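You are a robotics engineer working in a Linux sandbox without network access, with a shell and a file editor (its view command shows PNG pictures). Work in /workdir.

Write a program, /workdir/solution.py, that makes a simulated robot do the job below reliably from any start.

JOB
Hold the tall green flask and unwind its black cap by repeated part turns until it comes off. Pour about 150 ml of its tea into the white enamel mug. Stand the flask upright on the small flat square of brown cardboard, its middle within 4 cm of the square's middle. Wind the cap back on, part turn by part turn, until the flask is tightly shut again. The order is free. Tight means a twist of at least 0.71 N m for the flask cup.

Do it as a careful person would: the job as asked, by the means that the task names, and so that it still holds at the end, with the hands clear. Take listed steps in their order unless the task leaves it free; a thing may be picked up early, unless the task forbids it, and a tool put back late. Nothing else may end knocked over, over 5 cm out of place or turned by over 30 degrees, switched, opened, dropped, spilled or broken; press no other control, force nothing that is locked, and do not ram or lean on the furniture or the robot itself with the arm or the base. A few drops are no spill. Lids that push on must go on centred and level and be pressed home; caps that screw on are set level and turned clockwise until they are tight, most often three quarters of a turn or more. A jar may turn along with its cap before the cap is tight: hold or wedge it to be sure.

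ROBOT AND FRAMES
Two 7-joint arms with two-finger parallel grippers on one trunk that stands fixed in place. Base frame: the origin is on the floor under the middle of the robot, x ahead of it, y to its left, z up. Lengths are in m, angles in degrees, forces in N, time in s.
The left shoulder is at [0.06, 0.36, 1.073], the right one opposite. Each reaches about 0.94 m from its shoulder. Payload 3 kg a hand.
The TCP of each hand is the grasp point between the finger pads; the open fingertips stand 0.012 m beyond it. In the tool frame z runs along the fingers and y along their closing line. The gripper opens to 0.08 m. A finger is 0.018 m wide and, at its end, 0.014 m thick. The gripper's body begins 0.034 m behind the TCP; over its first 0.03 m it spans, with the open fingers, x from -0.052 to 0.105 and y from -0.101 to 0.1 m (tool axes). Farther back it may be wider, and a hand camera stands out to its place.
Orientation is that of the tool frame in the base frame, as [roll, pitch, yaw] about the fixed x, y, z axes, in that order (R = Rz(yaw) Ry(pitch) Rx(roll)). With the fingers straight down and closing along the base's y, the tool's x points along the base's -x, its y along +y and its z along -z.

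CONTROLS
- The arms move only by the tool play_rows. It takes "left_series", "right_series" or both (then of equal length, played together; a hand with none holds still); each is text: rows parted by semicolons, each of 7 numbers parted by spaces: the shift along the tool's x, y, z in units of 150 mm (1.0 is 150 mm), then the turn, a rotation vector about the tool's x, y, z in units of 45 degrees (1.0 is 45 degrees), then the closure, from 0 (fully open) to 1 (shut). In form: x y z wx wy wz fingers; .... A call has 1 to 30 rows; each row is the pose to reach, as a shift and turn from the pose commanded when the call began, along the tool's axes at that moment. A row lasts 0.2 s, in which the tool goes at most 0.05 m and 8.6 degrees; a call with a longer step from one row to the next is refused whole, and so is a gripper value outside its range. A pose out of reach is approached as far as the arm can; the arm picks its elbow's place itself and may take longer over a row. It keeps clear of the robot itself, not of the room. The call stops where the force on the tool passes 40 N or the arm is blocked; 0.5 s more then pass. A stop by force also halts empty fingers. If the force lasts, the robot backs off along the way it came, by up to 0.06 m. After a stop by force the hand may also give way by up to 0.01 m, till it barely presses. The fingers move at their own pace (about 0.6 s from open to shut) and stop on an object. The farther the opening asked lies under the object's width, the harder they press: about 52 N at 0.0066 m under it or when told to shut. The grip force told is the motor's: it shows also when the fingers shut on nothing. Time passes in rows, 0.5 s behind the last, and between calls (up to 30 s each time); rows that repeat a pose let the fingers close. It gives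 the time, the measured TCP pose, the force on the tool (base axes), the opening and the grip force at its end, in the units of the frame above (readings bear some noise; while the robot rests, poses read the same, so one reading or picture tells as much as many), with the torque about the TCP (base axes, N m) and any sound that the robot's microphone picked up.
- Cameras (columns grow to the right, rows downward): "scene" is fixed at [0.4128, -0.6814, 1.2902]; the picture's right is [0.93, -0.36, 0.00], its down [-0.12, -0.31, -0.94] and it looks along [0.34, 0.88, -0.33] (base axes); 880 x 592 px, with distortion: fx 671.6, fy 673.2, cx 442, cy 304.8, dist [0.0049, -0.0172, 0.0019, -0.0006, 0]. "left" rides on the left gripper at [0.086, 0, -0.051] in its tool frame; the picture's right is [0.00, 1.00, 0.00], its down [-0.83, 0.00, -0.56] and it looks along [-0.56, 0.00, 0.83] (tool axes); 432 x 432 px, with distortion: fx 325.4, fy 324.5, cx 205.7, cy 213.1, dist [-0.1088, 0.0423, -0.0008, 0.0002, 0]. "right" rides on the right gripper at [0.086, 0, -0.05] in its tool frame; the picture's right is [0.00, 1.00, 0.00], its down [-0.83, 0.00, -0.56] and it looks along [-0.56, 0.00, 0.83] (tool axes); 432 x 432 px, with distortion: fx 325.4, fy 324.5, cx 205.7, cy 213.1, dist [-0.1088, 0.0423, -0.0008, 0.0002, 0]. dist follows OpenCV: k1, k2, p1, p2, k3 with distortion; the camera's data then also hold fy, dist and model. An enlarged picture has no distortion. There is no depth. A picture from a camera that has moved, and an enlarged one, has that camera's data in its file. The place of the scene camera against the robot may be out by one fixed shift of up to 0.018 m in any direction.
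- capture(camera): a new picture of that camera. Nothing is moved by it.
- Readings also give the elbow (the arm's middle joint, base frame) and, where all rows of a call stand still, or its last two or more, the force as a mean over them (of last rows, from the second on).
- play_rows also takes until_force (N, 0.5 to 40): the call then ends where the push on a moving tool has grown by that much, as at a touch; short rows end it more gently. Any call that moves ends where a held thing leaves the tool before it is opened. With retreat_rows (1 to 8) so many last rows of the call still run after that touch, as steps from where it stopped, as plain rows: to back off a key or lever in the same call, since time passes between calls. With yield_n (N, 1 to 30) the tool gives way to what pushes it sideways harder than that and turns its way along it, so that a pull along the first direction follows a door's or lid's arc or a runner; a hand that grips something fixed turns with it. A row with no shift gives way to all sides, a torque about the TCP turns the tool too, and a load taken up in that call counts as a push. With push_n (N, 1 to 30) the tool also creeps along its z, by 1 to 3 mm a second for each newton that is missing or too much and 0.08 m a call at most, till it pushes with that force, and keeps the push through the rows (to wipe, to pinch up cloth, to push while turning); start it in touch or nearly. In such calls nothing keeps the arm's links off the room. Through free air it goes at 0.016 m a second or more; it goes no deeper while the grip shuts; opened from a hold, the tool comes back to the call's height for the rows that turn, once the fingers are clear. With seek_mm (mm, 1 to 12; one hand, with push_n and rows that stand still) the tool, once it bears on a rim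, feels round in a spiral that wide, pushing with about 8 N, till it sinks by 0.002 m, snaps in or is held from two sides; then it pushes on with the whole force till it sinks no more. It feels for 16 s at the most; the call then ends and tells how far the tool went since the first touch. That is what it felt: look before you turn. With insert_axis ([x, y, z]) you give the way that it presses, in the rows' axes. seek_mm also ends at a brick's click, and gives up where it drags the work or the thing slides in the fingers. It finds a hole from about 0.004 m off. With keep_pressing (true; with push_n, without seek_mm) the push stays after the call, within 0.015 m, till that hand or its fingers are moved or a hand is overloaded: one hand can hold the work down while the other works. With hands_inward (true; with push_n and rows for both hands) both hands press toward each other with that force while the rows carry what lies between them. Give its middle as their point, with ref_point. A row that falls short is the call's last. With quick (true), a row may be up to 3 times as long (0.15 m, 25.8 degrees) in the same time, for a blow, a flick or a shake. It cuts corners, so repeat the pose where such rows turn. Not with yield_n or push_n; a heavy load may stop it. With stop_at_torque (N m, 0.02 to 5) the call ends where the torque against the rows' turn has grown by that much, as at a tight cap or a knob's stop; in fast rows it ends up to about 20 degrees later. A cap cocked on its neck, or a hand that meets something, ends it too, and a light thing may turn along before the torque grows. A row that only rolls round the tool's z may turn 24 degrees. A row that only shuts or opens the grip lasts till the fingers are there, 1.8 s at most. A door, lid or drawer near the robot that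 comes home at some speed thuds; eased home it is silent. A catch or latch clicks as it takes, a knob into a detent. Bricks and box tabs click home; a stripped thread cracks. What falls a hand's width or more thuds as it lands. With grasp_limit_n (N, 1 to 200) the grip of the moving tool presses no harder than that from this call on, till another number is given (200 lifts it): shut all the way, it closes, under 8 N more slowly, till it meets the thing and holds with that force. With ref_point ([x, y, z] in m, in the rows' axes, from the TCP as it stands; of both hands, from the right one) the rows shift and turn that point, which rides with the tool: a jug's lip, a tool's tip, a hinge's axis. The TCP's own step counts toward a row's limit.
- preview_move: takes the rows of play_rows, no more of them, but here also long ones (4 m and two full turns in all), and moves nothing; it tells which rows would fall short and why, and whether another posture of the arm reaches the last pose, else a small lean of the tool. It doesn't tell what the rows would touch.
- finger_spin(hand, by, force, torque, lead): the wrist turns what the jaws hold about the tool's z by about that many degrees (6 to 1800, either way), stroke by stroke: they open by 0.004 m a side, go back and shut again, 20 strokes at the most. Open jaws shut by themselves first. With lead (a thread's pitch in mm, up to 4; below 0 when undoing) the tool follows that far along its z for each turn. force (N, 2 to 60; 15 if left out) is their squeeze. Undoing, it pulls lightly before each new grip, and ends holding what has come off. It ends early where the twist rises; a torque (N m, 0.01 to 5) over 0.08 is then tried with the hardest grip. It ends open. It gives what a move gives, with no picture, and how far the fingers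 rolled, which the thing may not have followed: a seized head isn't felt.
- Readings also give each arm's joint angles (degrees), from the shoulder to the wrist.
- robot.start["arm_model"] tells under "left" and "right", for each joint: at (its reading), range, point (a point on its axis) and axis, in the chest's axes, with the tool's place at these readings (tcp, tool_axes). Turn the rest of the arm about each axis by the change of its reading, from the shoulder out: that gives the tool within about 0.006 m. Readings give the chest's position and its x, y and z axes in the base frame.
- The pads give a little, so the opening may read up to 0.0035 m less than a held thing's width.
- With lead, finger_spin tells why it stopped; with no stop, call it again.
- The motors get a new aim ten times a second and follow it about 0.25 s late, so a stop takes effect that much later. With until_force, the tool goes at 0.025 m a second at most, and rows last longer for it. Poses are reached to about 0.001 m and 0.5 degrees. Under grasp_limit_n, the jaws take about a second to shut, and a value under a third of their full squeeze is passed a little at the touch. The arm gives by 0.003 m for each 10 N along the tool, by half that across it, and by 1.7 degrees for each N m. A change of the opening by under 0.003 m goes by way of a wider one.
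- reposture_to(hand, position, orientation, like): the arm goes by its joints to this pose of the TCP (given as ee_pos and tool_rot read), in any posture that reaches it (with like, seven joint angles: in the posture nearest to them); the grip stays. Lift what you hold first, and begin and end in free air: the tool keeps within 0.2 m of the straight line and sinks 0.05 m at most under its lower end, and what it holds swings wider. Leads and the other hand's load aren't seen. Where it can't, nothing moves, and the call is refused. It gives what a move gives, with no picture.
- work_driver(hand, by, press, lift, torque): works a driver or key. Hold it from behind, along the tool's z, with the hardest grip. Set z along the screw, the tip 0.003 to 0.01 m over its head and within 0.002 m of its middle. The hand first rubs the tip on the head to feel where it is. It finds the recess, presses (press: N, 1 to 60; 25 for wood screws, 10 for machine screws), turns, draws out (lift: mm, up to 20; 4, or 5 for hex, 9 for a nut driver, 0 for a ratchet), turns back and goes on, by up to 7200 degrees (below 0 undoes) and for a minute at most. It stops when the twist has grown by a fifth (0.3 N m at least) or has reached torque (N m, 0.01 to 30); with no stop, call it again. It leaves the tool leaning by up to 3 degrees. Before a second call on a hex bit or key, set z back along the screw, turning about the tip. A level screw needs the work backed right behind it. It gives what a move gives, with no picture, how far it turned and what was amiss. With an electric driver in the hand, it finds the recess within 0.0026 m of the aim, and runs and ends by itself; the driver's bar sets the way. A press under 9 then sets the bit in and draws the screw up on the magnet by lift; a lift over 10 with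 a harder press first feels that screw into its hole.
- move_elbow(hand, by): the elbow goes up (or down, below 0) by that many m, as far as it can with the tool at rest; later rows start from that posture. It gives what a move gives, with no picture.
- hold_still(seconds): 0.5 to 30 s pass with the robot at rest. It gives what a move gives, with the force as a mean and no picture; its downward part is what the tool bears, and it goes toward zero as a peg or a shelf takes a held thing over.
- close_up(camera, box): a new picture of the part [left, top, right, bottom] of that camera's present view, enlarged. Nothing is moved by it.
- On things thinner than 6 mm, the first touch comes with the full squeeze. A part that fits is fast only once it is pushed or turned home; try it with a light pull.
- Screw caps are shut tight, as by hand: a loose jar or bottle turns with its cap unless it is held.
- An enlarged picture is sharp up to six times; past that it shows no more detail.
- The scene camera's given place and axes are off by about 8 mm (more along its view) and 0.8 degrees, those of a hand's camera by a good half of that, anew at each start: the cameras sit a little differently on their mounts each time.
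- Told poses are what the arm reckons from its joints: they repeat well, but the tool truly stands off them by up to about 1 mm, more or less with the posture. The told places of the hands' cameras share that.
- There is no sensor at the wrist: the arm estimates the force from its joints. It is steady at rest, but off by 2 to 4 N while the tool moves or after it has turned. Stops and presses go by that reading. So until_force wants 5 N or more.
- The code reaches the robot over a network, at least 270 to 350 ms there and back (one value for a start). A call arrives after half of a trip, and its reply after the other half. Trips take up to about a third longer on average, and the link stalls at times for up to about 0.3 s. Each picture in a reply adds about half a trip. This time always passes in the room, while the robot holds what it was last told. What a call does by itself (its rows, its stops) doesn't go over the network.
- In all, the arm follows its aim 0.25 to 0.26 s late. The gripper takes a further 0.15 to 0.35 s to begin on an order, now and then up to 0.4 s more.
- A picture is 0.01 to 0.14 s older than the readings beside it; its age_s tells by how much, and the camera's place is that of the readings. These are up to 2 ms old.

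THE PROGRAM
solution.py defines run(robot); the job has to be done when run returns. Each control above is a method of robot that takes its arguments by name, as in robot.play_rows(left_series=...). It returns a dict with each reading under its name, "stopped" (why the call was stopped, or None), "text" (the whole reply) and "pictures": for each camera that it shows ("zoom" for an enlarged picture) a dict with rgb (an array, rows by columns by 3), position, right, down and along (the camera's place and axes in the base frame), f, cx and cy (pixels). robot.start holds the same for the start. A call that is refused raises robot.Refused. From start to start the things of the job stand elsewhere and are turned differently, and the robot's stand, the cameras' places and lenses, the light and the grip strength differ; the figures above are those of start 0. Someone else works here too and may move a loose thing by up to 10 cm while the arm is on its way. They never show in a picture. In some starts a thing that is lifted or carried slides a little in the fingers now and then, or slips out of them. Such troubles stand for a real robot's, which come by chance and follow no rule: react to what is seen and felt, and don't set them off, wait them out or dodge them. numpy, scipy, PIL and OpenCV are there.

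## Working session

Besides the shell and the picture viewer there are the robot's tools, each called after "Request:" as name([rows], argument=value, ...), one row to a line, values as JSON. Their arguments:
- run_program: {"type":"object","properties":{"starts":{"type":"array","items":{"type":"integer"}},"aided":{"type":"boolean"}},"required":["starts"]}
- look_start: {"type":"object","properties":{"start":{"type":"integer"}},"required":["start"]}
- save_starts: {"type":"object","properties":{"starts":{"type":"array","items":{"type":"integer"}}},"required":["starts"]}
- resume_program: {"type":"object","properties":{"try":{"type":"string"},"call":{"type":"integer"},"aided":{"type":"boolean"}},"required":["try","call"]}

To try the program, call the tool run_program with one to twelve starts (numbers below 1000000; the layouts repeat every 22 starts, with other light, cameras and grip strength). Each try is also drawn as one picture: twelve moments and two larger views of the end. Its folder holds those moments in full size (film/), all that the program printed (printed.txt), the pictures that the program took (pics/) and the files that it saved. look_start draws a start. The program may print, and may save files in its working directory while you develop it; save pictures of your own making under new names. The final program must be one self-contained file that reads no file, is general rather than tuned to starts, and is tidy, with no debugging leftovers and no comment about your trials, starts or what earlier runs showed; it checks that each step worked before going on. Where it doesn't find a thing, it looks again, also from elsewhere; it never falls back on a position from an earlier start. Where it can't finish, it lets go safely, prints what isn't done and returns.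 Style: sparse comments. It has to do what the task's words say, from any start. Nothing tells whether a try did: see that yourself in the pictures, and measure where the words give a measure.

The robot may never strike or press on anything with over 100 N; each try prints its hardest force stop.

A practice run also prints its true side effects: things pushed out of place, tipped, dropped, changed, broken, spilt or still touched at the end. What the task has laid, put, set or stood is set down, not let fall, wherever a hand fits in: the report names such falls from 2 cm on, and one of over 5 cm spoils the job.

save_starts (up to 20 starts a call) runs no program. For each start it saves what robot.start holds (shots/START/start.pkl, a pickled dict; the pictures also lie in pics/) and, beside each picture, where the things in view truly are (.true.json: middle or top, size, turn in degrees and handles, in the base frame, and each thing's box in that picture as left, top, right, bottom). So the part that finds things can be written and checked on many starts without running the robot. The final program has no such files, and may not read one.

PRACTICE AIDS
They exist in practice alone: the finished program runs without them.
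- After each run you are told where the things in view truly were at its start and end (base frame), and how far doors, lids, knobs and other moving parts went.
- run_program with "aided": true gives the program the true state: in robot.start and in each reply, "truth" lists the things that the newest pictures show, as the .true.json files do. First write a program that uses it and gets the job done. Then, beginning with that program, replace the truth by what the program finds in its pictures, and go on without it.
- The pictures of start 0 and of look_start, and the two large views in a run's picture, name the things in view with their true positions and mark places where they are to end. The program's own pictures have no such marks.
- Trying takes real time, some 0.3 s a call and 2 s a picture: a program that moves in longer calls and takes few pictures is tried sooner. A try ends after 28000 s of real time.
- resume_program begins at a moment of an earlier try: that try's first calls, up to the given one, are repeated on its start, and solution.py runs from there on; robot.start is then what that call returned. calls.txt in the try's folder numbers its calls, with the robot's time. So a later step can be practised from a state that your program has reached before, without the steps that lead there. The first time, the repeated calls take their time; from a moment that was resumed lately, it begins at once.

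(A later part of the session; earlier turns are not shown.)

```bash
cd /workdir; cat dev/job.py
```

```text
# ---------------------------------------------------------------- the job

class Job:
    def __init__(self, robot):
        self.robot = robot
        readings = dict(robot.start)
        self.left, self.right = Arm(robot, "left", readings), Arm(robot, "right", readings)
        self.flask = self.rim = self.card = self.station = None
        self.overview = [self.left.first_view, self.right.first_view]
        self.foot_in_hand, self.grip_seen = FOOT_IN_HAND, False
        self.cap, self.seat, self.slant = TIGHT, None, 0
        self.poured, self.pour_angle, self.tipped = 0.0, 66.0, 0.0
        self.stood = False
        self.failures = Counter()

    @property
    def filled(self):
        return self.poured >= TEA_ML - 16

    def next_step(self):
        """The most pressing step that is due and has not been given up, or None."""
        pouring = not self.filled and max(self.failures[self.uncap], self.failures[self.pour]) < TRIES
        due = {self.survey: True} if self.station is None else {
            self.fetch_cap: self.cap == OFF and not self.left.holding,
            self.uncap: pouring and self.cap != OFF,
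            self.pour: pouring,
            self.seat_cap: self.cap == OFF and self.left.holding and abs(self.slant) <= 90,
            self.lay_cap: self.cap == OFF and self.left.holding,
            self.tighten: self.cap == LOOSE,
            self.stand: not self.stood}
        return next((step for step in due if due[step] and self.failures[step] < TRIES), None)

    # Finding things

    def survey(self):
        views = self.overview
        scene = View(self.robot.start["pictures"]["scene"])
        others = [(self.right, -0.05, -35), (self.left, -0.08, -35), (self.left, 0.1, 0), (self.right, 0.08, 20)]
        while True:
            self.flask = spot_flask(views[-3:] + [scene], (0.65, -0.15), 0.7, 0.01)
            if self.flask is not None:
                self.rim = spot_mug(views, self.flask, 0.33)
                self.card = spot_card(views, self.flask, 0.4)
                if self.rim is not None and self.card is not None:
                    break
            if not others:
                raise Setback("the flask, the mug or the cardboard is not to be seen")
            arm, shift, angle = others.pop(0)
            arm.follow([(arm.first_pose[0] + [0, shift, 0], turn(UP, angle) @ arm.first_pose[1])])
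            views.append(arm.view())
        self.choose_station()

    def choose_station(self):
        """The cap is worked on the cardboard, unless the left hand reaches the flask better where it is."""
        own, card = (apart(spot, SHOULDERS["left"]) for spot in (self.flask, self.card))
        clear = apart(self.flask, self.card) > 0.1
        self.station = self.flask if clear and card > max(own, 0.78) else self.card

    def refresh(self, view):
        """Take note if this view shows the mug or the cardboard at a new place."""
        rim, card = spot_mug([view], self.rim, 0.13), spot_card([view], self.card, 0.22, 0.6)
        note('refresh', rim, DEBUG['mug'], card, DEBUG['card'])
        if rim is not None and apart(rim, self.rim) > 0.012:
            self.rim = rim
        if card is not None and apart(card, self.card) > 0.015:
            self.card = card

    def watch(self, target, side):
        """Point the left camera down at the target, past the cap, from about this side."""
        choices = []
        for off in range(-20, 100, 5):
            for steep in (52, 46):
                sight = -np.cos(np.radians(steep)) * level(side + off) - np.sin(np.radians(steep)) * UP
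                eye = target + sight * max(BENCH_Z + 0.41 - target[2], 0.3) / sight[2]
                across = level(side + off - 90)
                axes = np.c_[across, np.cross(sight, across), sight] @ turn([0, 1, 0], 13)
                tcp = eye - axes @ HAND_CAMERA
                excess = max(stretch("left", tcp, axes) - 0.68, 0)
                choices.append((abs(off) + 2 * (52 - steep) + 5000 * excess, tcp, axes))
        self.swing_left(*min(choices, key=lambda c: c[0])[1:])

    def swing_left(self, tcp, axes):
        """Move the left hand in free air, within its reach and turning the way its wrist has room for."""
        left = self.left
        if left.is_at(*within_reach(tcp, axes)):
            return
        now, then = heading(left.axes), heading(axes)
        halfway = overhead((left.tcp + tcp) / 2, turn(UP, (now + then) / 2 + 90) @ np.diag([-1, 1, -1]))
        path = left.path([halfway] * int(abs(then - now) > 130) + [(tcp, axes)], 0.02 if left.holding else 0.04)
        left.move(*[within_reach(*pose) for pose in path], step=0.045)

    def raise_left(self):
        """Take the left hand back along its fingers and up; it lets go of all but the loose cap."""
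        left = self.left
        if left.closure and not (self.cap == OFF and left.holding):
            left.grip(0)
        if left.tcp[2] < BENCH_Z + 0.295:
            way = UP if left.closure else -left.axes[:, 2]
            back = left.tcp + min(0.075, BENCH_Z + 0.32 - left.tcp[2]) * way, left.axes
            left.move(back, overhead(*back))

    def rest_left(self):
        """Raise the left hand and, if it is empty, bring the arm back to its first posture."""
        left = self.left
        self.raise_left()
        if not left.holding and not left.is_at(*left.first_pose):
            left.follow([overhead(left.tcp, left.axes)])
            left.reposture(*left.first_pose, left.first_posture)

    # The flask

    def grasp_flask(self):
        """Close in on the flask from the side, looking anew at each stage, and grip it."""
        right = self.right
        axis, stages = UP, [(0.2, 0.16), (0.13, 0.04), (0.06, 0.0)]

        def behind(distance, above=0.0):
            axes = turn(np.cross(UP, axis), 57.3) @ side_axes(self.flask)
            return self.flask + axes @ (np.array([above, 0, -distance]) - FOOT_IN_HAND), axes

        stage = 0 if right.axes[2, 2] < -0.5 else 1
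        if stage == 0:
            right.reposture(*behind(*stages[0]), side_posture(self.flask))
        for _ in range(10):
            view = right.view()
            found = fit_flask(view, self.flask)
            if found is None:
                rough = spot_flask([view], self.flask, 0.14, 0.005)
                found = None if rough is None else fit_flask(view, rough)
            note('flask', stage, found, DEBUG['flask'])
            self.refresh(view)
            if found is None:
                if stage == 0:
                    raise Setback("the flask is not where it was")
                stage -= 1
            else:
                shift = apart(found[0], self.flask)
                self.flask, axis = found if stage else (found[0] + 0.13 * found[1] * [1, 1, 0], UP)
                if stage == 2 and shift < 0.012:
                    break
                stage = 2 if stage and shift < 0.03 else 1
            tcp, axes = behind(*stages[stage])
            back = max((right.tcp - tcp) @ axes[:, 2], 0) * right.axes[:, 2]
            right.move((right.tcp - back, right.axes), (tcp, axes))
        else:
            raise Setback("the flask does not stay in place")
        right.move(behind(0.05), behind(0.0), step=0.012)
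        right.grip(1)
        if not right.holding:
            raise Setback("the fingers missed the flask")
        self.foot_in_hand, self.grip_seen = FOOT_IN_HAND, False
        self.flask_is_firm()

    def flask_is_firm(self):
        """Measure where the flask sits in the hand; tells whether that is still a good grip."""
        right = self.right
        if not right.holding:
            return False
        shoulder = fit_held_flask(right.view(), right.tcp, right.axes, self.cap != OFF)
        note('held', *DEBUG['held'])
        if shoulder is None:
            return not self.grip_seen
        self.foot_in_hand, self.grip_seen = shoulder * [1, 0, 1] - [SHOULDER_HEIGHT, 0, 0], True
        return norm(self.foot_in_hand - FOOT_IN_HAND) < 0.009

    def secure_flask(self):
        if not self.flask_is_firm():
            self.release_flask()
            self.grasp_flask()

    def release_flask(self):
        right = self.right
        if right.holding:
            self.tip(0)
            self.flask = np.r_[self.foot[:2], BENCH_Z]
            self.set_down(self.flask)
        if right.closure:
            right.grip(0)
            right.move((right.tcp - 0.085 * right.axes[:, 2], right.axes), step=0.012)

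    @property
    def foot(self):
        return self.right.tcp + self.right.axes @ self.foot_in_hand

    def hand_pose(self, foot, axes):
        return foot - axes @ self.foot_in_hand, axes

    def move_flask(self, *places, **options):
        self.right.move(*[self.hand_pose(*place) for place in places], **options)

    def carry(self, goal):
        """Carry the flask upright, just over the bench and round the mug, checking the grip often."""
        start = self.foot
        first = bearing(start - self.rim)
        sweep = (bearing(goal - self.rim) - first + 180) % 360 - 180
        arc = self.rim + 0.125 * level(first + np.linspace(0, sweep, int(abs(sweep) / 35) + 2)[1:-1])
        corners = [np.r_[point[:2], BENCH_Z + CARRY] for point in (start, *arc, goal)]
        for a, b in zip(corners, corners[1:]):
            feet = np.linspace(a, b, int(norm(b - a) / 0.035) + 2)
            for leg in zip(feet, feet[1:]):
                self.move_flask(*[(foot, side_axes(foot)) for foot in leg], step=0.02)
                if not self.flask_is_firm():
                    raise Slip("the flask slid in the fingers")

    def set_down(self, goal):
        right = self.right
        upright = side_axes(goal)
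        if right.axes[2, 0] < 0.9995:
            self.move_flask((self.foot + 0.002 * UP, upright))
        for _ in range(3):
            right.follow([self.hand_pose(goal - 0.007 * UP, upright)], step=0.002, until_force=8)
            if not right.stopped or self.foot[2] < goal[2] + 0.005:
                break

    def present_flask(self):
        """Rest the flask on the bench, leaning as far as the left hand needs to reach its top."""
        if apart(self.foot, self.station) > 0.012:
            self.carry(self.station)
        self.set_down(np.r_[self.foot[:2], self.station[2]])
        note('rest', self.station[2] - self.foot[2])
        foot, upright = self.foot, side_axes(self.station)
        hinge = level(bearing(SHOULDERS["left"] - foot) + 90)
        for lean in range(0, 25, 2):
            place = foot + 0.0007 * lean * UP, turn(hinge, lean) @ upright
            if stretch("left", *self.cap_pose(CAP_CLEAR, 0, *place)) < MOST_STRETCH:
                break
        note('lean', lean)
        if lean:
            self.move_flask(place)
        if not self.flask_is_firm():
            raise Slip("the flask slid in the fingers")
        return self.foot, self.right.axes

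    # The cap

    @staticmethod
    def cap_pose(above, roll, foot, frame):
        """The left hand on the flask's axis, its camera turned away from the right hand."""
        return cap_grasp(foot + (CAP_MIDDLE + above) * frame[:, 0], frame, roll)

    def beside_neck(self, tcp, axes):
        """The same pose moved sideways off the neck, away from the right hand."""
        return within_reach(tcp + 0.09 * self.right.axes[:, 2], axes)

    def grip_cap(self, roll):
        """Take hold of the cap on the flask, coming from above unless the fingers are around it."""
        left, right = self.left, self.right
        if norm(left.tcp - self.cap_pose(0, roll, self.foot, right.axes)[0]) > 0.03:
            self.secure_flask()
            place = self.present_flask()
            self.swing_left(*self.cap_pose(CAP_CLEAR, roll, *place))
            left.move(self.cap_pose(0.045, roll, *place))
            left.move(self.cap_pose(0, roll, *place), until_force=22)
        else:
            left.move(self.cap_pose(0.002, roll, self.foot, right.axes))
        left.grip(1, grasp_limit_n=200)
        if not left.holding:
            raise Setback("the fingers missed the cap")

    def swing_back(self, tcp, axes, closure=1):
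        """Let go of the cap, roll back to this pose and grip it again."""
        left = self.left
        roll = Rotation.from_matrix(left.axes.T @ axes).as_rotvec(degrees=True)[2]
        sink = (tcp - left.tcp) @ left.axes[:, 2]
        left.play([[0, 0, 0, 0, 0, 0, 0], [0, 0, sink, 0, 0, 0, 0], *rolls(0, roll, 21, 0, shift=sink),
                   [0, 0, sink, 0, 0, roll, closure]], grasp_limit_n=200)

    def twist(self):
        """The torque between the two hands about the flask's axis."""
        return (self.left.reading("ft_torque") - self.right.reading("ft_torque")) @ self.right.axes[:, 0] / 2

    def uncap(self):
        left, right = self.left, self.right
        self.secure_flask()
        if self.cap == TIGHT:
            self.choose_station()
        self.grip_cap(SWING)
        self.cap = LOOSE
        left.play(rolls(0, -12, 3, 1) + rolls(-12, -2 * SWING, 18, 1, LEAD))
        for _ in range(12):
            seat = left.tcp
            left.play([[0, 0, -0.005, 0, 0, 0, 1]] * 2)
            note('pull', (seat - left.tcp) @ left.axes[:, 2])
            if (seat - left.tcp) @ left.axes[:, 2] > 0.0033:
                break
            left.play([[0, 0, 0.005, 0, 0, 0, 1], [0, 0, 0.005, 0, 0, 0, 0]]
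                      + rolls(0, 2 * SWING, 20, 0, shift=0.005) + [[0, 0, 0.005, 0, 0, 2 * SWING, 1]]
                      + rolls(2 * SWING, 0, 20, 1, LEAD, shift=0.005))
        else:
            raise Setback("the cap does not come off")
        tcp, axes = (seat - right.tcp) @ right.axes, right.axes.T @ left.axes
        clear = seat + (CAP_CLEAR - LEAD) * right.axes[:, 0], left.axes
        if not left.follow([clear], until_force=15) and left.holding:
            left.follow([(seat, left.axes)], until_force=15)
            raise Setback("the cap does not come clear of the neck")
        self.cap, self.slant = OFF, 0
        self.flask_is_firm()
        self.seat = tcp - self.foot_in_hand, axes
        note('seat', self.seat[0])
        if left.holding:
            left.follow([self.beside_neck(*clear)], step=0.02)

    def seat_cap(self):
        """Lower the cap over the neck, feeling for the way in if it meets the rim."""
        left = self.left
        self.secure_flask()
        foot, frame = self.present_flask()
        seat, axes, axis = foot + frame @ self.seat[0], frame @ self.seat[1], frame[:, 0]
        clear = seat + (CAP_CLEAR - LEAD) * axis, axes
        if self.slant:
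            self.swing_left(*overhead(clear[0] + 0.1 * (axis - axes[:, 2]), axes))
        else:
            self.swing_left(*self.beside_neck(*clear))
        left.move(clear, step=0.02)
        left.move(clear)
        for width in (6, 10, 0):
            left.follow([(left.tcp - ((left.tcp - seat) @ axis + 0.003) * axis, axes)], step=0.004, until_force=8)
            note('seated', (left.tcp - seat) @ axis)
            if not left.holding:
                raise Slip("the cap slipped out")
            if (left.tcp - seat) @ axis < 0.025:
                break
            if not width:
                left.move(clear)
                raise Setback("the cap does not go over the neck")
            left.play([[0, 0, 0, 0, 0, 0, 1]] * 5, push_n=6, seek_mm=width, insert_axis=(-axis @ axes).tolist())
        self.cap = LOOSE
        left.grip(0)
        if self.slant:
            self.rest_left()

    def tighten(self):
        """Run the cap down with a light grip, then turn it home in small steps, weighing the twist."""
        left = self.left
        self.grip_cap(-SWING)
        seat, axes = self.cap_pose(0.002, -SWING, self.foot, self.right.axes)
        axis = -axes[:, 2]
        for _ in range(10):
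            left.play(rolls(0, 2 * SWING, 14, 1), push_n=5, stop_at_torque=0.4, grasp_limit_n=18)
            if left.stopped:
                break
            self.swing_back(seat, axes)
        else:
            raise Setback("the cap's thread does not take")
        self.swing_back(seat - 0.002 * axis, axes, 0)
        left.play([[0, 0, 0, 0, 0, 3, 0]] * 4)
        slack = self.twist()
        left.grip(1)
        for count in range(30):
            left.play([[0, 0, 0, 0, 0, 2, 1]] * 3)
            twist = self.twist() - slack
            note('tw', round(twist, 2))
            if twist > 1.15 or (count > 8 and twist < 0.3):
                break
        left.grip(0)
        if twist < 0.95:
            raise Setback("the cap is not tight")
        self.cap = TIGHT
        left.move((seat + (CAP_CLEAR - LEAD) * axis, left.axes))

    # A cap that has slipped out

    @staticmethod
    def resting_poses(place):
        """The ways in which the cap can rest here: on the bench, or cocked on the flask's neck."""
        if place[2] > BENCH_Z + 0.1:
            return [(place, turn(level(way), tilt) @ UP) for way in range(0, 360, 20) for tilt in (5, 15, 25, 35)]
        return ([(np.r_[place[:2], BENCH_Z + CAP_HEIGHT / 2], axis) for axis in (UP, -UP)]
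                + [(np.r_[place[:2], BENCH_Z + CAP_RADIUS], axis) for axis in level(np.arange(0, 360, 6))])

    def find_cap(self):
        left = self.left
        neck = self.foot + (FLASK_HEIGHT + 0.02) * self.right.axes[:, 0]
        places = np.vstack([grid(self.station, 0.6, BENCH_Z + 0.035, 0.005).reshape(-1, 3),
                            grid(neck, 0.03, neck[2], 0.005).reshape(-1, 3)])
        places = places[abs(apart(places, SHOULDERS["left"]) - 0.7) < 0.22]
        for least, angle in product((0.7, 0.45), (0, -35, 40)):
            way = bearing(self.rim - left.first_pose[0]) + 35 + angle
            self.swing_left(left.first_pose[0], turn(UP, way) @ left.first_pose[1])
            place = spot_cap(left.view(), places, least)
            note('capspot', place, DEBUG['cap'])
            if place is not None:
                first = left.close_up(place, 0.16)
                self.watch(place, bearing(first.eye - place) - 50)
                found = fit_cap([first, left.close_up(place, 0.16)], self.resting_poses(place), 0.35)
                note('capfit', *DEBUG['capfit'])
                if found is not None:
                    return found
                places = places[norm(places - place) > 0.04]
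        raise Setback("the cap is not to be seen")

    def has_room(self, tcp, axes):
        """Whether the left hand reaches this pose clear of the bench, the flask, the mug and the right hand."""
        hover = tcp - 0.07 * axes[:, 2]
        if axes[2, 2] > -0.55 or not 50 < heading(axes) < 330:
            return False
        if max(stretch("left", spot, axes) for spot in (tcp, hover, tcp + 0.075 * UP)) > MOST_STRETCH:
            return False
        wrist = tcp - 0.21 * axes[:, 2]
        elbow = (wrist + SHOULDERS["left"]) / 2 + 0.1 * UP
        ways = [np.linspace(spot, overhead(spot, axes)[0], 4) for spot in (hover, tcp + 0.075 * UP)]
        own = np.vstack([hand_balls(spot, axes) for spot in np.vstack([tcp, *ways])]
                        + [np.linspace([*wrist, 0.1], [*elbow, 0.07], 5)[1:]])
        flask = [[*self.foot + height * self.right.axes[:, 0], 0.045] for height in np.linspace(0.02, 0.215, 6)]
        others = np.vstack([hand_balls(self.right.tcp, self.right.axes), flask, [*self.rim - 0.04 * UP, 0.075]])
        gaps = norm(own[:, None, :3] - others[:, :3]) - own[:, None, 3] - others[:, 3]
        return gaps.min() > 0 and (own[:, 2] - own[:, 3]).min() > BENCH_Z + 0.008

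    def plan_grasp(self, middle, axis):
        """The steepest grasp that has room, if possible one that leaves the open end free."""
        frame, grasps = frame_about(axis), []
        for roll, slant in product(range(0, 360, 10), range(-140, 141, 10)):
            tcp, axes = cap_grasp(middle, frame, roll, slant)
            if self.has_room(tcp, axes):
                cost = (abs(slant) > 90) + axes[2, 2] + 0.1 * (slant > 0) - 0.02 * (axes * self.left.axes).sum()
                grasps.append((cost, tcp, axes, slant))
        if not grasps:
            raise Setback("the cap lies out of reach")
        return min(grasps, key=lambda grasp: grasp[0])[1:]

    def fetch_cap(self):
        left = self.left
        self.rest_left()
        if self.right.view().green[200, 216] < 0.1:
            self.cap = LOOSE
            return
        middle, axis = self.find_cap()
        aside = self.rim + 0.14 * level(bearing(self.pour_place(0)[0] - self.rim) + 35)
        if middle[2] < BENCH_Z + 0.1 and apart(aside, middle) > apart(self.foot, middle) + 0.02:
            self.secure_flask()
            self.carry(aside)
        tcp, axes, self.slant = self.plan_grasp(middle, axis)
        note('grasp', self.slant, np.degrees(np.arccos(-axes[2, 2])), heading(axes))
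        hover = tcp - 0.07 * axes[:, 2], axes
        self.swing_left(*overhead(*hover))
        left.move(hover)
        closer = fit_cap([left.view()], [pose for pose in self.resting_poses(middle) if pose[1] @ axis > 0.93], 0.37)
        note('capfit', *DEBUG['capfit'])
        if closer is not None:
            spin = turn(np.cross(axis, closer[1]), 57.3)
            tcp, axes = closer[0] + spin @ (tcp - middle), spin @ axes
        left.move((tcp - 0.065 * axes[:, 2], axes))
        left.follow([(tcp, axes)], until_force=15)
        if norm(left.tcp - tcp) < 0.006:
            left.grip(1, grasp_limit_n=200)
        if not left.holding:
            raise Setback("the fingers missed the cap")
        short = (left.tcp - tcp) @ axes * [1, 0, 1]
        tcp, axes = cap_grasp([CAP_MIDDLE + LEAD, 0, 0], np.eye(3), 160 if self.slant > 0 else -25, self.slant)
        self.seat = tcp + axes @ short, axes
        self.raise_left()

    def lay_cap(self):
        """Set the cap on bare wood near the left arm: on its side if it is held by its open end."""
        left = self.left
        self.failures[self.lay_cap] += 1
        places = bare_places(self.overview, self.station)
        places = sorted(places[apart(places, self.foot) > 0.15], key=lambda p: apart(p, SHOULDERS["left"]))
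        lying = [(level(way) - np.tan(np.radians(dip)) * UP, CAP_RADIUS + 0.0003 * dip)
                 for dip in (0, 10, 20) for way in range(0, 360, 30)]
        rests = lying if abs(self.slant) > 40 else [(UP, CAP_HEIGHT / 2)]
        poses = (cap_grasp(place + height * UP, frame_about(unit(axis)), roll, self.slant)
                 for place, (axis, height), roll in product(places, rests, range(0, 360, 90)))
        tcp, axes = next((pose for pose in poses if self.has_room(*pose)), (None, None))
        if tcp is None:
            raise Setback("there is no room to put the cap down")
        self.swing_left(*overhead(tcp, axes))
        left.move((tcp + 0.1 * UP, axes), (tcp + 0.05 * UP, axes))
        left.follow([(tcp - 0.007 * UP, axes)], step=0.003, until_force=7)
        left.grip(0)
        self.raise_left()

    # Pouring

    def pour_place(self, angle):
        """The flask tipped by this angle: as low as it clears the mug and the bench."""
        pivot = self.rim
        for _ in range(4):
            upright = side_axes(pivot)
            pivot = self.rim * [1, 1, 0] - 0.115 * upright[:, 1]
        frame = upright @ turn(UP, angle)
        underside = [(x, BODY_RADIUS, 0) for x in np.linspace(0, 0.197, 20)]
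        underside += [(x, NECK_RADIUS, 0) for x in np.linspace(0.2, FLASK_HEIGHT, 7)]
        hand = [(x, y, z) for x in (-0.022, 0, 0.022) for y, z in ((0.066, 0), (0.07, -0.034), (0.103, -0.034))]
        foot = pivot - 0.15 * frame[:, 0]
        hull = foot + np.vstack([underside, hand - self.foot_in_hand]) @ frame.T
        floor = BENCH_Z + np.interp(apart(hull, self.rim), [0.052, 0.075], [RIM_HEIGHT + 0.016, CARRY])
        return foot + (floor - hull[:, 2]).max() * UP, frame

    def tip(self, angle):
        if angle or self.tipped:
            angles = np.linspace(self.tipped, angle, int(abs(angle - self.tipped) / 7) + 2)[1:]
            self.tipped = angle
            self.move_flask(*map(self.pour_place, angles))

    def sees_mug(self, side):
        """Aim the left camera at the mug, following it if it has moved; tells whether it is in sight."""
        for _ in range(3):
            self.watch(self.rim - 0.02 * UP, bearing(self.pour_place(0)[1][:, 2]) + side)
            view = self.left.close_up(self.rim, 0.08)
            rim = spot_mug([view], self.rim, 0.03)
            rim = None if rim is None else fit_rim(view, rim, 0.002)
            note('mug', rim, DEBUG['mug'])
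            if rim is not None:
                self.rim = rim
                return True
            rim = spot_mug([self.left.view()], self.rim, 0.15)
            if rim is None:
                break
            self.rim = rim
        return False

    def approach_mug(self):
        self.sees_mug(25)
        for side in (25, 25, 0, 60, 25):
            self.carry(self.pour_place(0)[0])
            if self.sees_mug(side) and apart(self.foot, self.pour_place(0)[0]) < 0.005:
                return
        raise Setback("the mug is not to be seen")

    def gauge(self):
        view = self.left.close_up(self.rim - 0.01 * UP, 0.065)
        rim = fit_rim(view, self.rim)
        if rim is None or apart(rim, self.rim) > 0.004:
            raise Setback("the mug is not where it was")
        volume = tea_volume(view, rim)
        note('tea', round(self.tipped, 1), volume and round(volume), DEBUG['tea'][1])
        if volume is None:
            raise Setback("the tea's level is not to be seen")
        gain, self.poured = max(volume - self.poured, 0), volume
        return gain

    def pour(self):
        self.secure_flask()
        self.approach_mug()
        try:
            self.tip(self.pour_angle)
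            if not self.flask_is_firm():
                raise Slip("the flask slid in the fingers")
            gain = self.gauge()
            while self.tipped < 100 and self.poured + 0.4 * gain < TEA_ML - 11:
                wanted = np.clip(0.4 * (TEA_ML - self.poured), 5, 30)
                self.pour_angle = self.tipped
                self.tip(self.tipped + np.clip((wanted - 0.7 * gain) / 15, -1, 1.2 if self.poured else 2))
                gain = self.gauge()
        finally:
            self.tip(0)
        self.gauge()
        print(f"The mug holds about {self.poured:.0f} ml.")
        if not self.filled:
            raise Setback("too little tea is in the mug")

    # Putting the flask away

    def stand(self):
        right = self.right
        self.watch(self.card, bearing(side_axes(self.card)[:, 2]) + 40)
        self.refresh(self.left.view())
        self.secure_flask()
        if apart(self.foot, self.card) > 0.012:
            self.carry(self.card)
        self.release_flask()
        right.move((right.tcp - 0.06 * right.axes[:, 2] + 0.04 * UP, right.axes))
        views = [right.view(), self.left.view()]
        found, card = fit_flask(views[0], self.flask), spot_card(views, self.card, 0.2, 0.3)
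        note('end', found, card, DEBUG['card'])
        if card is not None:
            self.card = card
        if found is None or apart(found[0], self.card) > 0.03:
            raise Setback("the flask does not stand on the cardboard")
        self.stood = True

    def withdraw(self):
        """Leave the flask standing on the bench, with both hands clear of it."""
        for retreat in (self.raise_left, self.release_flask):
            self.attempt(retreat)

    def attempt(self, step):
        try:
            step()
            return True
        except (Setback, self.robot.Refused) as setback:
            print(f"{step.__name__}: {setback}")
            note('SETBACK', step.__name__, setback)
            self.failures[step] += getattr(setback, "tries", 1)
            return False


def run(robot):
    job = Job(robot)
    for _ in range(50):
        step = job.next_step()
        if step is None:
            break
        note('STEP', step.__name__, job.flask, job.rim, job.card)
        if not job.attempt(step):
            job.attempt(job.rest_left)
    job.withdraw()
    for done, part in ((job.filled, "the tea is not poured"), (job.cap == TIGHT, "the flask is not tightly shut"),
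                       (job.stood, "the flask is not on the cardboard")):
        if not done:
            print(f"Not done: {part}.")
```

```bash
cd /workdir; cat dev/arms.py; cat dev/devlog.py; cat dev/x3.py
```

```text
# ---------------------------------------------------------------- arms

SHOULDERS = {"left": np.array([0.06, 0.36, 1.073]), "right": np.array([0.06, -0.36, 1.073])}
HAND_CAMERA = np.array([0.086, 0.0, -0.051])
MOST_STRETCH = 0.695
FOOT_IN_HAND = np.array([-0.147, 0.0, 0.006])
CAP_MIDDLE = CAP_TOP - CAP_HEIGHT / 2
CAP_CLEAR = 0.085
CARRY = 0.018
SWING = 40
LEAD = 0.004
TEA_ML = 150
TRIES = 4
TIGHT, LOOSE, OFF = "tight", "loose", "off"

# Balls (x, y, z, radius in the tool frame) that cover the fingers, palm, camera and wrist.
HAND_BALLS = np.array([(0, y, 0, 0.012) for y in (-0.05, 0.05)]
                      + [(0, y, -0.064, 0.036) for y in (-0.075, -0.025, 0.025, 0.075)]
                      + [(0.088, 0, -0.062, 0.028), (0, 0, -0.13, 0.07), (0, 0, -0.21, 0.085)])


class Setback(Exception):
    """A step did not work out; it may be begun again till its tries are used up."""
    tries = 1


class Slip(Setback):
    tries = 0.4


def stretch(hand, tcp, axes):
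    """Distance from the shoulder to the wrist for this pose."""
    wrist = (tcp - SHOULDERS[hand]) @ axes - [0, 0, 0.207]
    return np.hypot(norm(wrist[:2]) - 0.088, wrist[2])


def side_axes(foot):
    """Axes of the right hand on an upright flask at this place: x up, z toward the flask."""
    reach = foot - SHOULDERS["right"]
    along = level(bearing(reach) + np.interp(norm(reach[:2]), [0.39, 0.52, 0.85, 0.92], [62, 36, 33, 24]))
    return np.c_[UP, np.cross(along, UP), along]


def side_posture(foot):
    """Joint angles for that grasp; on a long reach the elbow is tucked in, clear of the shelving."""
    tuck = np.interp(apart(foot, SHOULDERS["right"]), [0.65, 0.8], [3, 27])
    return [tuck, 10, -tuck, 130, 115 + tuck / 5, 65, 25]


def cap_grasp(middle, frame, roll, slant=0):
    """The left hand on a cap whose axis is the frame's x: rolled about it, then slanted off it."""
    axes = np.c_[frame[:, 2], frame[:, 1], -frame[:, 0]] @ turn(UP, roll) @ turn([0, 1, 0], slant)
    along = 0.016 if abs(slant) <= 90 else -0.016
    back = min(0.022 * abs(np.sin(np.radians(slant))) - 0.01, 0.007)
    return middle + along * frame[:, 0] - back * axes[:, 2], axes


def within_reach(tcp, axes):
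    """The pose, drawn toward the left shoulder as far as that arm needs."""
    while stretch("left", tcp, axes) > MOST_STRETCH:
        tcp = tcp + 0.005 * unit(SHOULDERS["left"] + 0.1 * UP - tcp)
    return tcp, axes


def overhead(tcp, axes):
    """The pose, raised above the flask's height."""
    return within_reach(np.r_[tcp[:2], max(tcp[2], BENCH_Z + 0.36)], axes)


def heading(axes):
    """How far the left hand is turned about the vertical; its wrist's stop is near 0 and 360."""
    return (bearing(axes[:, 1]) + 180) % 360


def hand_balls(tcp, axes):
    return np.c_[tcp + HAND_BALLS[:, :3] @ axes.T, HAND_BALLS[:, 3]]


class Arm:
    """One arm; `readings` holds the robot's latest reply and is shared by both."""

    def __init__(self, robot, name, readings):
        self.robot, self.name, self.readings = robot, name, readings
        self.closure = 0
        picture = robot.start["pictures"][name]
        mount, share = calibrate_mount(picture, self.tcp, self.axes)
        self.mount = mount if share > 0.6 else np.zeros(6)
        self.first_view, self.first_pose = View(picture, self.mount), (self.tcp, self.axes)
        self.first_posture = self.reading("joint angles")

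    def reading(self, key):
        return np.array(self.readings[f"{self.name}_{key}"], float)

    @property
    def tcp(self):
        return self.reading("ee_pos")

    @property
    def axes(self):
        return Rotation.from_euler("xyz", self.reading("tool_rot"), degrees=True).as_matrix()

    @property
    def stopped(self):
        return self.readings["stopped"]

    @property
    def holding(self):
        return self.closure == 1 and 0.062 < self.reading("finger_gap") < 0.078

    def play(self, rows, **options):
        """Rows of shift (m), turn (degrees) and closure, in the tool's axes."""
        scaled = np.array(rows, float) / [0.15, 0.15, 0.15, 45, 45, 45, 1]
        series = ";".join(" ".join(f"{v:.5f}" for v in row) for row in scaled)
        self.readings.update(self.robot.play_rows(**{f"{self.name}_series": series}, **options))
        self.closure = rows[-1][6]

    def grip(self, closure, **options):
        self.play([[0, 0, 0, 0, 0, 0, closure]], **options)

    def path(self, poses, step):
        """Poses one row apart, on straight lines from here through these."""
        path = [(self.tcp, self.axes)]
        for tcp, axes in poses:
            start, start_axes = path[-1]
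            spin = Rotation.from_matrix(start_axes.T @ axes).as_rotvec(degrees=True)
            count = int(max(norm(tcp - start) / step, norm(spin) / 7.5)) + 1
            path += [(start + t * (tcp - start), start_axes @ turn(spin, t))
                     for t in np.arange(1, count + 1) / count]
        return path[1:]

    def follow(self, poses, step=0.035, **options):
        """Go through the poses; tells whether the last one was reached."""
        path = self.path(poses, step)
        for first in range(0, len(path), 30):
            part = path[first:first + 30]
            self.play([[*(tcp - self.tcp) @ self.axes,
                        *Rotation.from_matrix(self.axes.T @ axes).as_rotvec(degrees=True), self.closure]
                       for tcp, axes in part], **options)
            if self.stopped or not self.is_at(*part[-1]):
                return False
        return True

    def is_at(self, tcp, axes):
        return norm(tcp - self.tcp) < 0.005 and Rotation.from_matrix(self.axes.T @ axes).magnitude() < 0.04

    def move(self, *poses, **options):
        if not self.follow(poses, **options):
            raise Setback(f"the {self.name} arm stopped short ({self.stopped or 'out of reach'})")

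    def reposture(self, tcp, axes, like):
        angles = Rotation.from_matrix(axes).as_euler("xyz", degrees=True)
        self.readings.update(self.robot.reposture_to(hand=self.name, position=tcp.tolist(),
                                                     orientation=angles.tolist(), like=[float(q) for q in like]))

    def view(self):
        return View(self.robot.capture(camera=self.name)["pictures"][self.name], self.mount)

    def close_up(self, point, half):
        first, (tcp, axes) = self.first_view, self.first_pose
        point = tcp + axes @ ((point - self.tcp) @ self.axes)
        size = min(half * first.focal[0] / norm(point - first.eye), 200)
        middle = np.clip(first.project(point), size, first.size - size)
        box = [int(v) for v in (*middle - size, *middle + size)]
        return View(self.robot.close_up(camera=self.name, box=box)["pictures"]["zoom"], self.mount)


def rolls(start, end, step, closure, lead=0.0, shift=0.0):
    """Rows that roll about the tool's z, following a thread of this lead."""
    angles = np.linspace(start, end, int(np.ceil(abs(end - start) / step)) + 1)[1:]
    return [[0, 0, shift + lead * (a - start) / 360, 0, 0, a, closure] for a in angles]




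import time as _time, traceback as _tb
np.set_printoptions(precision=4, suppress=True, linewidth=220)
def note(*a):
    print('##', *[round(float(v), 4) if isinstance(v, (float, np.floating)) else v for v in a])
class Logged:
    def __init__(s, robot):
        s.robot, s.start, s.Refused, s.n, s.true, s.now = robot, robot.start, robot.Refused, 0, {}, dict(robot.start)
        s.truth(robot.start)
    def truth(s, r):
        for t in r.get('truth') or []:
            if 'yaw' not in t: continue
            v = (t['centre'], t['yaw'], t.get('tilt'))
            if s.true.get(t['name']) != v:
                s.true[t['name']] = v; extra = ''
                h = {'vacuum flask': 'right', 'flask cup': 'left'}.get(t['name'])
                if h and s.now[h + '_gripper_force'] > 3:
                    R = Rotation.from_euler('xyz', s.now[h + '_tool_rot'], degrees=True).as_matrix()
                    extra = 'inhand %s' % ((np.array(t['centre']) - s.now[h + '_ee_pos']) @ R * 1000).round(1)
                print('      TRUE', t['name'], *v, extra)
    def __getattr__(s, name):
        def call(**kw):
            s.n += 1
            try: r = getattr(s.robot, name)(**kw)
            except s.Refused as e:
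                print(s.n, name, 'REFUSED', e); raise
            s.now.update(r)
            hs = [h for h in ('left', 'right') if h + '_series' in kw or kw.get('hand') == h]
            o = {k: v for k, v in kw.items() if 'series' not in k and k not in ('position', 'orientation', 'like', 'hand')}
            line = '%d %s %s' % (s.n, name[:7], o or '')
            for h in hs:
                line += ' %s t%.1f %s %s F%s T%s gap %.4f %.0f q%s' % (h[0].upper(), r['time'], r[h + '_ee_pos'], r[h + '_tool_rot'], r[h + '_wrist_force'], r[h + '_ft_torque'], r[h + '_finger_gap'], r[h + '_gripper_force'], [round(v) for v in r[h + '_joint angles']])
            if hs == ['left'] and r['right_gripper_force'] > 3: line += ' | R F%s T%s %.4f' % (r['right_wrist_force'], r['right_ft_torque'], r['right_finger_gap'])
            print(line.replace(', ', ','))
            if r['stopped']: print('      STOPPED', r['stopped'])
            if hs:
                x = [l for l in r['text'].split('\n') if l and not l.startswith(('left_', 'right_', 'chest', 'time:', 'truth')) and 'joints allow a turn' not in l]
                if x: print('      TEXT', ' | '.join(x)[:500])
            s.truth(r)
            return r
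        return call
_run = run
def run(robot):
    import warnings; warnings.filterwarnings('ignore')
    try: _run(Logged(robot))
    except Exception: print(_tb.format_exc())
    print(' ' * 3000)


_init = Job.__init__
def _patched(self, robot):
    _init(self, robot)
    left = self.left
    state = [int(abs(robot.start['left_ee_pos'][0]) * 1e4 + abs(robot.start['right_ee_pos'][1]) * 1e4) % 6 + 1]
    play = left.play
    def cut(rows, **options):
        k = state[0]
        if self.cap != OFF or k >= len(rows):
            state[0] -= len(rows) * (self.cap == OFF)
            return play(rows, **options)
        note('DROP ROW', k, len(rows))
        play([[*r[:6], int(i < k)] for i, r in enumerate(rows[:k + 3])], **options)
        self.poured = 150
        left.play = play
        raise Setback('practice drop')
    left.play = cut
Job.__init__ = _patched
```

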